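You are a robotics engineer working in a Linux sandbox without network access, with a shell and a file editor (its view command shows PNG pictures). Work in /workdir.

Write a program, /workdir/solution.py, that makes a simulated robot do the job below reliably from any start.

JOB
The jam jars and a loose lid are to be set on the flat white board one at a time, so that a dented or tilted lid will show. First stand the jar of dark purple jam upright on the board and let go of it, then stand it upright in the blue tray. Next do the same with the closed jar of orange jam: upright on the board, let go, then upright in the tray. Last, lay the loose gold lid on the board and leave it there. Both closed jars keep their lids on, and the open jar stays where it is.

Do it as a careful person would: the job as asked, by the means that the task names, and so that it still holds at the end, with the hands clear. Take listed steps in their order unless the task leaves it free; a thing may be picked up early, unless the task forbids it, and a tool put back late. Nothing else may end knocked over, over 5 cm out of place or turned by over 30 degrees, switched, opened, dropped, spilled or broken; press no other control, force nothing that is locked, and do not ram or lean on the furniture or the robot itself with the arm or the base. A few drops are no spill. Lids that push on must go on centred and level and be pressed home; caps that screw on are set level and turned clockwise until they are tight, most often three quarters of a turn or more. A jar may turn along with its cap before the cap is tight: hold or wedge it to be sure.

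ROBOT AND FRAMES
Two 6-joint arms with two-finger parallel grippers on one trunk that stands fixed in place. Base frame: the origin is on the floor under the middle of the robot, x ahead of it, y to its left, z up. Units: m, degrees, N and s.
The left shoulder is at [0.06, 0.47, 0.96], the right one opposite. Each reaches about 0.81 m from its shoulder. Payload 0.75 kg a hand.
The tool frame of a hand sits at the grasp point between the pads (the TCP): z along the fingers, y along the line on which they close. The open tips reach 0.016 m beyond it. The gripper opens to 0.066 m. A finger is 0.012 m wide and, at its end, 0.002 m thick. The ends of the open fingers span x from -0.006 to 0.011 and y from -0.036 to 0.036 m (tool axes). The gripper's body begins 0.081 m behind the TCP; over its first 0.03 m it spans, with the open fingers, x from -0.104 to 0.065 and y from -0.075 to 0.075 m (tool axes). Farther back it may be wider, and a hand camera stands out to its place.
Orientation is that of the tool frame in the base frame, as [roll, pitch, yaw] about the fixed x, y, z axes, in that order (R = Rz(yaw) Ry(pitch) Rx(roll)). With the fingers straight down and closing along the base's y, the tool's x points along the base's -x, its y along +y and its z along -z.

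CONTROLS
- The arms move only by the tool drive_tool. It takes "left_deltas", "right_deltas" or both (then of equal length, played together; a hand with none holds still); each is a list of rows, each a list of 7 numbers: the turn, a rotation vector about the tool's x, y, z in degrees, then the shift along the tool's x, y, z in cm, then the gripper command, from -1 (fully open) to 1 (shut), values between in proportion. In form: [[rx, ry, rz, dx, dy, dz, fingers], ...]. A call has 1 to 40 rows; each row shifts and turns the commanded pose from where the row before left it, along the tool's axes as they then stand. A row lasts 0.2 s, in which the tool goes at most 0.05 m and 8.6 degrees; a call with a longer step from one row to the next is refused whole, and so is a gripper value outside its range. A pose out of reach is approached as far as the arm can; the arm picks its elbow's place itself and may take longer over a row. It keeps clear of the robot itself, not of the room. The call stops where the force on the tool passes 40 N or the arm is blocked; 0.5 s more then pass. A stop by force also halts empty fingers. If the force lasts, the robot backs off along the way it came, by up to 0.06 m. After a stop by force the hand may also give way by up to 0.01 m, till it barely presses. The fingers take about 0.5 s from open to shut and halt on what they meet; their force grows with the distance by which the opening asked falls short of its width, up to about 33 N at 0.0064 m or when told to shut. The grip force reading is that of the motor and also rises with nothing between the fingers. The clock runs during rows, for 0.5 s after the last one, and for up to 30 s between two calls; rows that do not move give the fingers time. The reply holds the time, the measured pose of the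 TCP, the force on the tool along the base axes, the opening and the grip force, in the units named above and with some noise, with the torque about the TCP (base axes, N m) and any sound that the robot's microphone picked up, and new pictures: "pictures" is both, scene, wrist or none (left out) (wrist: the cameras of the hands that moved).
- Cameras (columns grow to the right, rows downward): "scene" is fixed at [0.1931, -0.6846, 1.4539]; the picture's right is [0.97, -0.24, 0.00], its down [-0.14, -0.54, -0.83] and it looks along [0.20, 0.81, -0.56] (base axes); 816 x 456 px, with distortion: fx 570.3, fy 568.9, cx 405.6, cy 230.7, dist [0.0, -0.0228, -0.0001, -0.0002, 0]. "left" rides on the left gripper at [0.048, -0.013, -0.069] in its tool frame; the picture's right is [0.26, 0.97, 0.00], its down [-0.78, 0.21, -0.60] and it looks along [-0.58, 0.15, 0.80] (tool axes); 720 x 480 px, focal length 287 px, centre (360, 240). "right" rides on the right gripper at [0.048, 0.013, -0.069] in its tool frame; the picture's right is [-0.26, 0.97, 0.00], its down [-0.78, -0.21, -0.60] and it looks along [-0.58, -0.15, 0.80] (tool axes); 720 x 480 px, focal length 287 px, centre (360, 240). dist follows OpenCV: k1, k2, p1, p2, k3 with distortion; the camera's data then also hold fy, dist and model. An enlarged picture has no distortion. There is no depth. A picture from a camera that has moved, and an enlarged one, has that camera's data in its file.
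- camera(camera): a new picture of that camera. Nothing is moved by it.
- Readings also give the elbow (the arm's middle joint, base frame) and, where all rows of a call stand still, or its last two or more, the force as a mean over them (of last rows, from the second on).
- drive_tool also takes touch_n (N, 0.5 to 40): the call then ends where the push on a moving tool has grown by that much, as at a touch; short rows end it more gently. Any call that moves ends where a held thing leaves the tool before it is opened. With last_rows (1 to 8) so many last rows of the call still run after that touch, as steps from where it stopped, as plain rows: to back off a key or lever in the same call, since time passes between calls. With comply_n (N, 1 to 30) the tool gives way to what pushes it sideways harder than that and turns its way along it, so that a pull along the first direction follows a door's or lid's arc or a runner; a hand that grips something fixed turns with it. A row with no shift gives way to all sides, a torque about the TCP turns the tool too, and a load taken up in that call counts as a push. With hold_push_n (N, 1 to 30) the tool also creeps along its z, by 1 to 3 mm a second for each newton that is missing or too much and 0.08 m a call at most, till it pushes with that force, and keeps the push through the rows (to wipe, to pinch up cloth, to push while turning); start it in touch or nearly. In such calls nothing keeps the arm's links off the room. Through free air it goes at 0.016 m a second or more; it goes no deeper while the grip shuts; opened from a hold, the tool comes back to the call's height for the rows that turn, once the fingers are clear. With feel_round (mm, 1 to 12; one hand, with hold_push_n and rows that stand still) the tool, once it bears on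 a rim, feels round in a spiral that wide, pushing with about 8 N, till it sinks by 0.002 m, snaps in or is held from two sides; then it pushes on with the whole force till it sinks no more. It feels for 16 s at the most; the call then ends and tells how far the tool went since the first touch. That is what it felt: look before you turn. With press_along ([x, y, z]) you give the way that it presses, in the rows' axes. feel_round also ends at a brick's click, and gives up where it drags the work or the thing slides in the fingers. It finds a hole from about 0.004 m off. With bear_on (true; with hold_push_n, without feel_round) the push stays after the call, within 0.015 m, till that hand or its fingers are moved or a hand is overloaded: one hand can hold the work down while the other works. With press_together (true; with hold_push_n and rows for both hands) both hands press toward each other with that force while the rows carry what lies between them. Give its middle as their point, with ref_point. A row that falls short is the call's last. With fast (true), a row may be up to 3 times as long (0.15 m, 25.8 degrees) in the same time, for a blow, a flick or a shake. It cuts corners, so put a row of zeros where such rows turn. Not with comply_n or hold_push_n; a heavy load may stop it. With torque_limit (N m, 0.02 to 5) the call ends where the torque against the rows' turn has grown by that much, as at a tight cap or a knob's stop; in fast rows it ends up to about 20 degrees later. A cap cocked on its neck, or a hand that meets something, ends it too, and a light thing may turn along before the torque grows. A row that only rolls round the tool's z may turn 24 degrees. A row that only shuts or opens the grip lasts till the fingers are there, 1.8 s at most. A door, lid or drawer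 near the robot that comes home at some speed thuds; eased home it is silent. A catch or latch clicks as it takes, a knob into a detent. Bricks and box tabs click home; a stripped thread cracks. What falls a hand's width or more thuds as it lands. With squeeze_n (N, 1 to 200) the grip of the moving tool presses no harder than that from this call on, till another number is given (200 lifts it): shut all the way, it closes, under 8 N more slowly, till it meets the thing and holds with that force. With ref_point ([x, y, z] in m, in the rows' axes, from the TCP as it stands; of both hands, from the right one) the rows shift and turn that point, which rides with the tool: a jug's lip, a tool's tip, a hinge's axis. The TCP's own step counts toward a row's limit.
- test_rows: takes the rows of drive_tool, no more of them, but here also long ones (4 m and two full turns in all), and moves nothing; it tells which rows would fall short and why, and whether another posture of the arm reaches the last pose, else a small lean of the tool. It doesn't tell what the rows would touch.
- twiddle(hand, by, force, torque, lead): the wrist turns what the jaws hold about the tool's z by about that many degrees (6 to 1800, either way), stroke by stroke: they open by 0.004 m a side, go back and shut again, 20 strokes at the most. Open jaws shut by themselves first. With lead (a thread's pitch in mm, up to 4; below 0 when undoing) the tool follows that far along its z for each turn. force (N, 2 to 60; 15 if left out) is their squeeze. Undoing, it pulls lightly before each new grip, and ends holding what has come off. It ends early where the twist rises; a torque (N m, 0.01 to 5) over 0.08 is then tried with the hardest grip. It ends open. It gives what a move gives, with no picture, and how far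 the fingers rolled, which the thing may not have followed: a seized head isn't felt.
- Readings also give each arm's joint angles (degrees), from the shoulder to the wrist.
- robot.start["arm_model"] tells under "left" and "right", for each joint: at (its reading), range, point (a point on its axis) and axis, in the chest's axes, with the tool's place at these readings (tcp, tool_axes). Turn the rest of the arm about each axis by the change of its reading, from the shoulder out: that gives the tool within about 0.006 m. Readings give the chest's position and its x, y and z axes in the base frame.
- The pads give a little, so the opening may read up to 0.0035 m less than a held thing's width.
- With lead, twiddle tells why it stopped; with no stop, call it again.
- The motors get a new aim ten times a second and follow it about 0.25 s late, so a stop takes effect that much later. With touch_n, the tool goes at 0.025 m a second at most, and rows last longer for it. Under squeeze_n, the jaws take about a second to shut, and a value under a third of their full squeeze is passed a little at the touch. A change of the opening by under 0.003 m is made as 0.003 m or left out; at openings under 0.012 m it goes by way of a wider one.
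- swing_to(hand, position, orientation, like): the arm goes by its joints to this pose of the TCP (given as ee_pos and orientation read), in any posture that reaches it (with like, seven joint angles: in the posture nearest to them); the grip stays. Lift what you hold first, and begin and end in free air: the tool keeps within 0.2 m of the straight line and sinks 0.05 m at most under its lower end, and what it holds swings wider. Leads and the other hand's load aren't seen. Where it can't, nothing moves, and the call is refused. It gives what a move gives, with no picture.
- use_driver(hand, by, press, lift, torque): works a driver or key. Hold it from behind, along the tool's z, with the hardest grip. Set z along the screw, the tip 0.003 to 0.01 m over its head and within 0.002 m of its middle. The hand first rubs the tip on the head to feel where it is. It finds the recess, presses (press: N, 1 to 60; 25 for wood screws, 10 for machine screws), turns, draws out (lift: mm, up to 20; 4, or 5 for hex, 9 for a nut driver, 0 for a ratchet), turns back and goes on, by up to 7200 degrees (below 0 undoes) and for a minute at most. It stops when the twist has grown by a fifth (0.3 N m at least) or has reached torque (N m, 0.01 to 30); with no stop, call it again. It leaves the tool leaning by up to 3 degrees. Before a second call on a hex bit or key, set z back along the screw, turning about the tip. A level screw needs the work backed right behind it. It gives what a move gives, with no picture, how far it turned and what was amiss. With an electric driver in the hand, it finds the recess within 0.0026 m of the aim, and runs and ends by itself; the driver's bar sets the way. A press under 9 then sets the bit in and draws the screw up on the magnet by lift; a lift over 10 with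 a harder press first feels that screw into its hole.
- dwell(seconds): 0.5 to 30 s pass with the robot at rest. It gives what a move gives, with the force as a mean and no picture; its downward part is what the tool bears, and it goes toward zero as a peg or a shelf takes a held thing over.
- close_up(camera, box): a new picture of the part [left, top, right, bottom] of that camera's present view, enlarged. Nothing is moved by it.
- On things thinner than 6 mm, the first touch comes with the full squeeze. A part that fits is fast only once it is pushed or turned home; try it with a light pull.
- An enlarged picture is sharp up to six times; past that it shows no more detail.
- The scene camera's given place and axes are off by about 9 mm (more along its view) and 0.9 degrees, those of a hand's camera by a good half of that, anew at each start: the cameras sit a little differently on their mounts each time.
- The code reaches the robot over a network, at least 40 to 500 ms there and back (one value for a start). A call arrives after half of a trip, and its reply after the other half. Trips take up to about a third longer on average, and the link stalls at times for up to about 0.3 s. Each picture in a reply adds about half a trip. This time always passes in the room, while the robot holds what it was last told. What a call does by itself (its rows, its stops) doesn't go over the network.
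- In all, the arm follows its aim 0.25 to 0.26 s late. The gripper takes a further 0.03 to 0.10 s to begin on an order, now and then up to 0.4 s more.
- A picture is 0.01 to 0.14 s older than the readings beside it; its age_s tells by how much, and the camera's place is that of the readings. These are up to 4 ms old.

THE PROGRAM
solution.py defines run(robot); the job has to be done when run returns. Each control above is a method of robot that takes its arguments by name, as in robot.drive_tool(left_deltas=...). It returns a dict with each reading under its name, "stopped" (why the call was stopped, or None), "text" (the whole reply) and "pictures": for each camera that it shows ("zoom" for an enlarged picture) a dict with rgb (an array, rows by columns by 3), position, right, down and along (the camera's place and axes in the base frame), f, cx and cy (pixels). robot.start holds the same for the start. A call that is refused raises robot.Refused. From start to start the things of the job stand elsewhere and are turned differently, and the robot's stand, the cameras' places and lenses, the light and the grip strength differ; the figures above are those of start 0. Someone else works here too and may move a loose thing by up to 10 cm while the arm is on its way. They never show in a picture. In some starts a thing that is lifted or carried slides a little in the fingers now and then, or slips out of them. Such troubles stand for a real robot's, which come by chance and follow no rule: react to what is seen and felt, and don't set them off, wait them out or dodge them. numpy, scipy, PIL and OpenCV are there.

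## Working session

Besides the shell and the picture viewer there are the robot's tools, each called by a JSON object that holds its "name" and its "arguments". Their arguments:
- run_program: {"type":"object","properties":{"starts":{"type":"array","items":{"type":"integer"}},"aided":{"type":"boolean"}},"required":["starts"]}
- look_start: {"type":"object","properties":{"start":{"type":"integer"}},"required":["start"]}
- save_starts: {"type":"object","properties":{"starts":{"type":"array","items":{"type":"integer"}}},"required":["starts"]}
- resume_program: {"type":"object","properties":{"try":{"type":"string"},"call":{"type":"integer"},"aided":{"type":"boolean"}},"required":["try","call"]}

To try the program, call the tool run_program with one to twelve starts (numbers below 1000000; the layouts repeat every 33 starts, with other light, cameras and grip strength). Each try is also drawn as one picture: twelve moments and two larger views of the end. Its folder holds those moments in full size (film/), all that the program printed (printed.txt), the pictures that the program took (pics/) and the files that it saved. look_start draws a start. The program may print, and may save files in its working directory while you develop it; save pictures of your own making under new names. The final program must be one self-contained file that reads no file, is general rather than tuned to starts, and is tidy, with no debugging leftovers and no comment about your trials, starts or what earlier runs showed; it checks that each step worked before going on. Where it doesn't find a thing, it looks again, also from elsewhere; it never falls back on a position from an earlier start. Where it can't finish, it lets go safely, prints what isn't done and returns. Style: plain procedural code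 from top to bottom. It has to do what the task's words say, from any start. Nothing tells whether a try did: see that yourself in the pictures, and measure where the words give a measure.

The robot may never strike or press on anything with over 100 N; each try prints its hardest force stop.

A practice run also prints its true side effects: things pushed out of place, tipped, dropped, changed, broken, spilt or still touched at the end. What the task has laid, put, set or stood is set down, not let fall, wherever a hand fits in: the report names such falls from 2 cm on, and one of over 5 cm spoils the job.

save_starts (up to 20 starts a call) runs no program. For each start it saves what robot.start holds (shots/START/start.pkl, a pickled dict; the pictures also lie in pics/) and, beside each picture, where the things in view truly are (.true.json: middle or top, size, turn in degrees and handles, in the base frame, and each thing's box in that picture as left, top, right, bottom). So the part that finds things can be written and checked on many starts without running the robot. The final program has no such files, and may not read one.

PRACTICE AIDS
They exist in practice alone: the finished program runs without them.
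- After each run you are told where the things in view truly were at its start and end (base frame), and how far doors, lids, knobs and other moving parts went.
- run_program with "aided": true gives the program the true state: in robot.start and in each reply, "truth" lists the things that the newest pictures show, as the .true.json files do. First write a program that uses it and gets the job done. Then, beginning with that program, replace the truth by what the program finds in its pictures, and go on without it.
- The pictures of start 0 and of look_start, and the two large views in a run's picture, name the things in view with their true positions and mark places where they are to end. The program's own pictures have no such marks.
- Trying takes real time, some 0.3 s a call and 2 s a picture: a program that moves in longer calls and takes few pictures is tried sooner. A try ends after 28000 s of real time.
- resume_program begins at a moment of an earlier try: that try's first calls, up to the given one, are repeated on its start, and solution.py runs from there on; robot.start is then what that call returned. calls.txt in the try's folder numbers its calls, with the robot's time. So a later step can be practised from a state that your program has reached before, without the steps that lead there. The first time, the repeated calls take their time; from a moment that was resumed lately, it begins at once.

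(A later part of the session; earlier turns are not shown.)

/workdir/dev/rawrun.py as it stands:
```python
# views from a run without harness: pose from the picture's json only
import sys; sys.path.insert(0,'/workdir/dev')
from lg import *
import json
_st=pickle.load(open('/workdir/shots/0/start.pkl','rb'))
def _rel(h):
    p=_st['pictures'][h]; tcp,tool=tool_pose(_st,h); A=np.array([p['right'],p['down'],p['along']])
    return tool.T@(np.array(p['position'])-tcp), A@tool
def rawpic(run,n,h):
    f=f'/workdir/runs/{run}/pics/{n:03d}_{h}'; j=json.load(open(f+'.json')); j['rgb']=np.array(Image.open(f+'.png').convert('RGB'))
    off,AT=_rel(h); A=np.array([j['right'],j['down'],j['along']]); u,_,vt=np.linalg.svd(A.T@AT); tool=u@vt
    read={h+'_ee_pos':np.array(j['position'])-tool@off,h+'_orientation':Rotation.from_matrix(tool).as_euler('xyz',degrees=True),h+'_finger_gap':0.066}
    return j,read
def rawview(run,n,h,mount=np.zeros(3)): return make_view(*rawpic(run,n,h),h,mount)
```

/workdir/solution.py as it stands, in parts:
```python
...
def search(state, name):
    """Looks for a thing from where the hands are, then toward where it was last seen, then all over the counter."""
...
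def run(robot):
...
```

```bash
cd /workdir
python3 /tmp/onboard.py 019 "{222:(.331,.07),223:(.322,.136),224:(.346,.014),225:(.43,.05),226:(.31,-.018),227:(.339,.128),228:(.332,.165),229:(.354,.167),231:(.38,.05),232:(.353,.079)}"
python3 - <<'EOF'
from PIL import Image, ImageDraw
import glob,re,numpy as np
R={222:((.556,.031,-178),(.551,.102),(.511,-.045),(.332,.069),(.334,.074)),
223:((.564,.056,-36),(.578,.145),(.502,.044),(.322,.136),(.323,.14)),
224:((.587,-.006,-23),(.535,-.066),(.574,.078),(.346,.014),(.348,.016)),
225:((.672,.121,99),(.642,.166),(.604,.062),(.43,.05),(.434,.054)),
226:((.565,.093,-53),(.583,.162),(.478,.081),(.31,-.018),(.312,-.016)),
227:((.554,.026,-173),(.568,.102),(.508,-.008),(.339,.127),(.341,.133)),
228:((.659,.192,64),(.613,.269),(.614,.163),(.332,.165),(.337,.164)),
229:((.613,.161,135),(.618,.227),(.53,.133),(.354,.167),(.352,.172)),
231:((.575,.097,159),(.563,.186),(.515,.067),(.38,.05),(.382,.054)),
232:((.597,.073,101),(.591,.12),(.529,.032),(.353,.079),(.35,.084))}
def loc(p,t):
    a=np.radians(t[2]); d=np.subtract(p,t[:2]); return np.abs([d@[np.cos(a),np.sin(a)],d@[-np.sin(a),np.cos(a)]])
print({s:([round(1000*(np.array([.1,.13])-loc(j,t)).min()-36) for j in(p,o)],round(1000*np.linalg.norm(np.subtract(l,b)))) for s,(t,p,o,b,l) in R.items()})
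Bd=Image.open('m_board.png').resize((1080,600))
W=Image.new('RGB',(1400,600+2*180)); W.paste(Bd,(0,0))
for k,s in enumerate(R):
    im=Image.open(sorted(glob.glob(f'runs/019_start{s}/film/*.png'))[-1]).convert('RGB'); w,h=im.size
    im=im.crop((int(w*.08),0,int(w*.95),h)).resize((280,180)); ImageDraw.Draw(im).text((3,3),str(s),fill=(255,255,0)); W.paste(im,(280*(k%5),600+180*(k//5)))
W.save('m_end.png')
def sheet(run,hand,a,b):
    F=[f for f in sorted(glob.glob(f'runs/{run}/pics/*_{hand}.png')) if a<=int(re.search(r'(\d+)_\w+\.png',f).group(1))<=b]
    W=Image.new('RGB',(14*110,74*((len(F)+13)//14)+6))
    for k,f in enumerate(F):
        im=Image.open(f).convert('RGB').rotate(180).resize((110,74)); ImageDraw.Draw(im).text((2,1),run[-3:]+' '+f.split('/')[-1][:3],fill=(255,255,0)); W.paste(im,(110*(k%14),74*(k//14)))
    return W
S=[sheet('018_start211','left',100,345),sheet('019_start229','left',100,360),sheet('019_start232','right',200,410)]
W=Image.new('RGB',(1540,sum(s.height for s in S))); y=0
for s in S: W.paste(s,(0,y)); y+=s.height
W.save('m.png'); print(W.size)
EOF
md5sum solution.py runs/019_start232/solution.py
```

```text
222 {'purple': (131, 'l'), 'orange': (264, 'r')}
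223 {'purple': (142, 'l'), 'orange': (274, 'l')}
224 {'purple': (132, 'l'), 'orange': (278, 'r')}
225 {'purple': (134, 'l'), 'orange': (251, 'r')}
226 {'purple': (132, 'l'), 'orange': (264, 'r')}
227 {'purple': (138, 'l'), 'orange': (272, 'l')}
228 {'purple': (130, 'l'), 'orange': (283, 'l')}
229 {'purple': (127, 'l'), 'orange': (305, 'l')}
231 {'purple': (125, 'l'), 'orange': (265, 'r')}
232 {'purple': (129, 'l'), 'orange': (306, 'l')}
{222: ([23, 16], 5), 223: ([14, 21], 4), 224: ([18, 19], 3), 225: ([15, 16], 6), 226: ([20, 17], 3), 227: ([20, 14], 6), 228: ([15, 18], 5), 229: ([21, 16], 5), 231: ([15, 19], 4), 232: ([17, 19], 6)}
(1540, 832)
c7eb0d3949af0935f6664c1e484c6d53  solution.py
c7eb0d3949af0935f6664c1e484c6d53  runs/019_start232/solution.py
```

View /workdir/m_end.png

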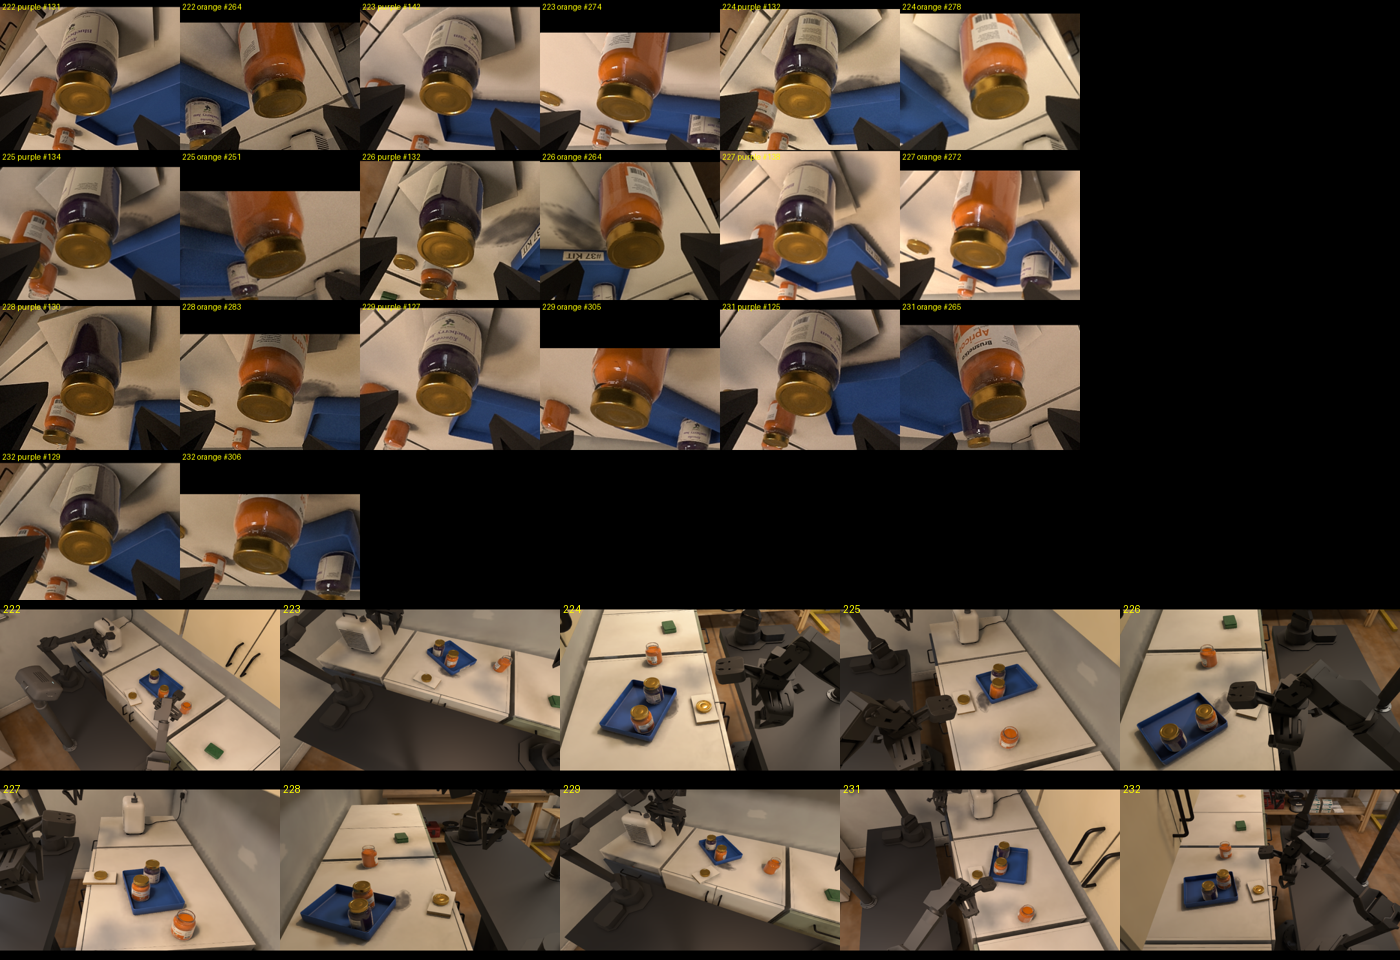

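View /workdir/m.png

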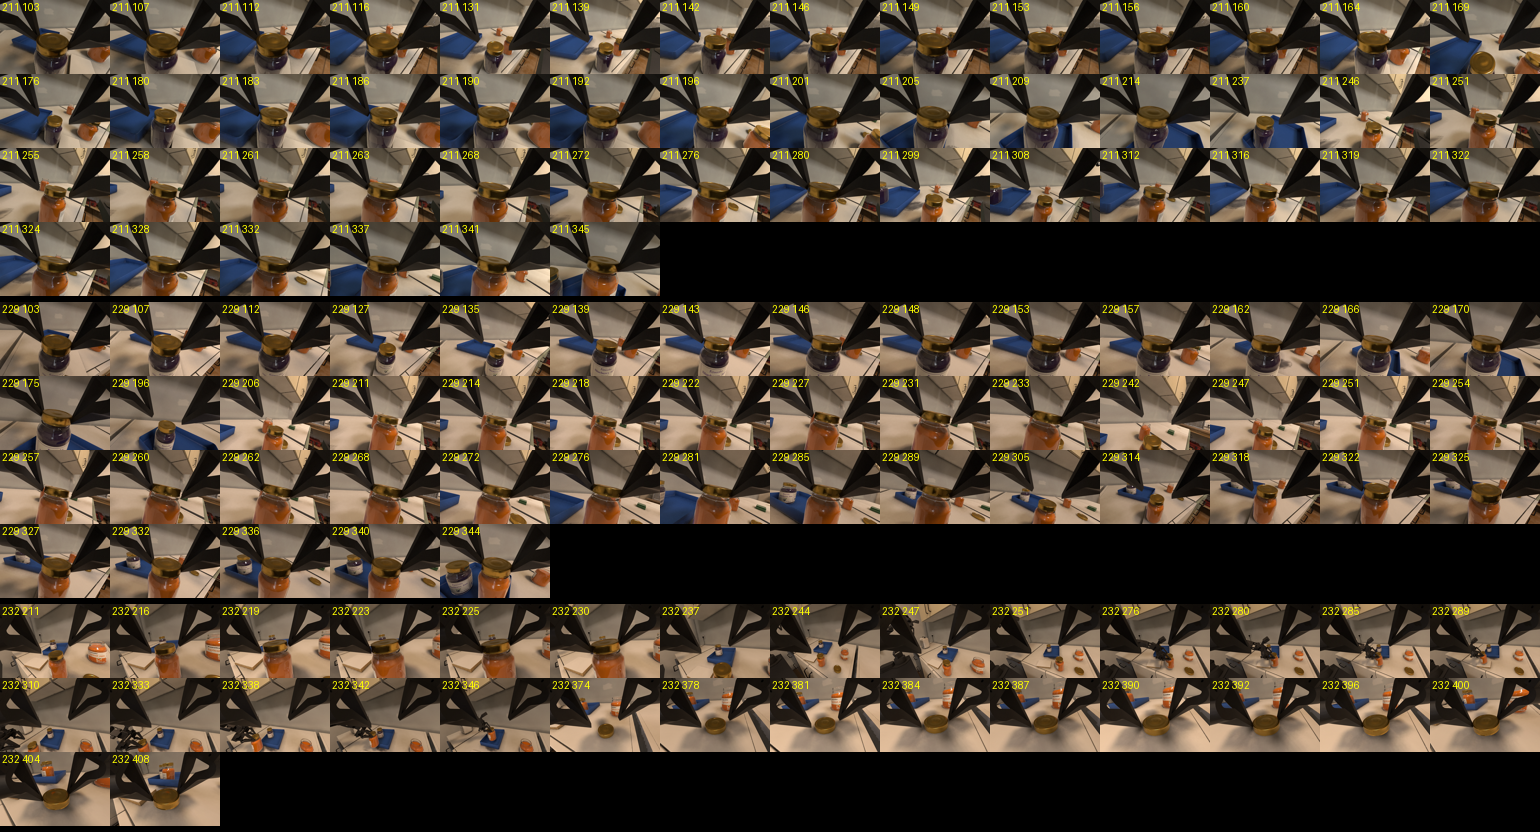

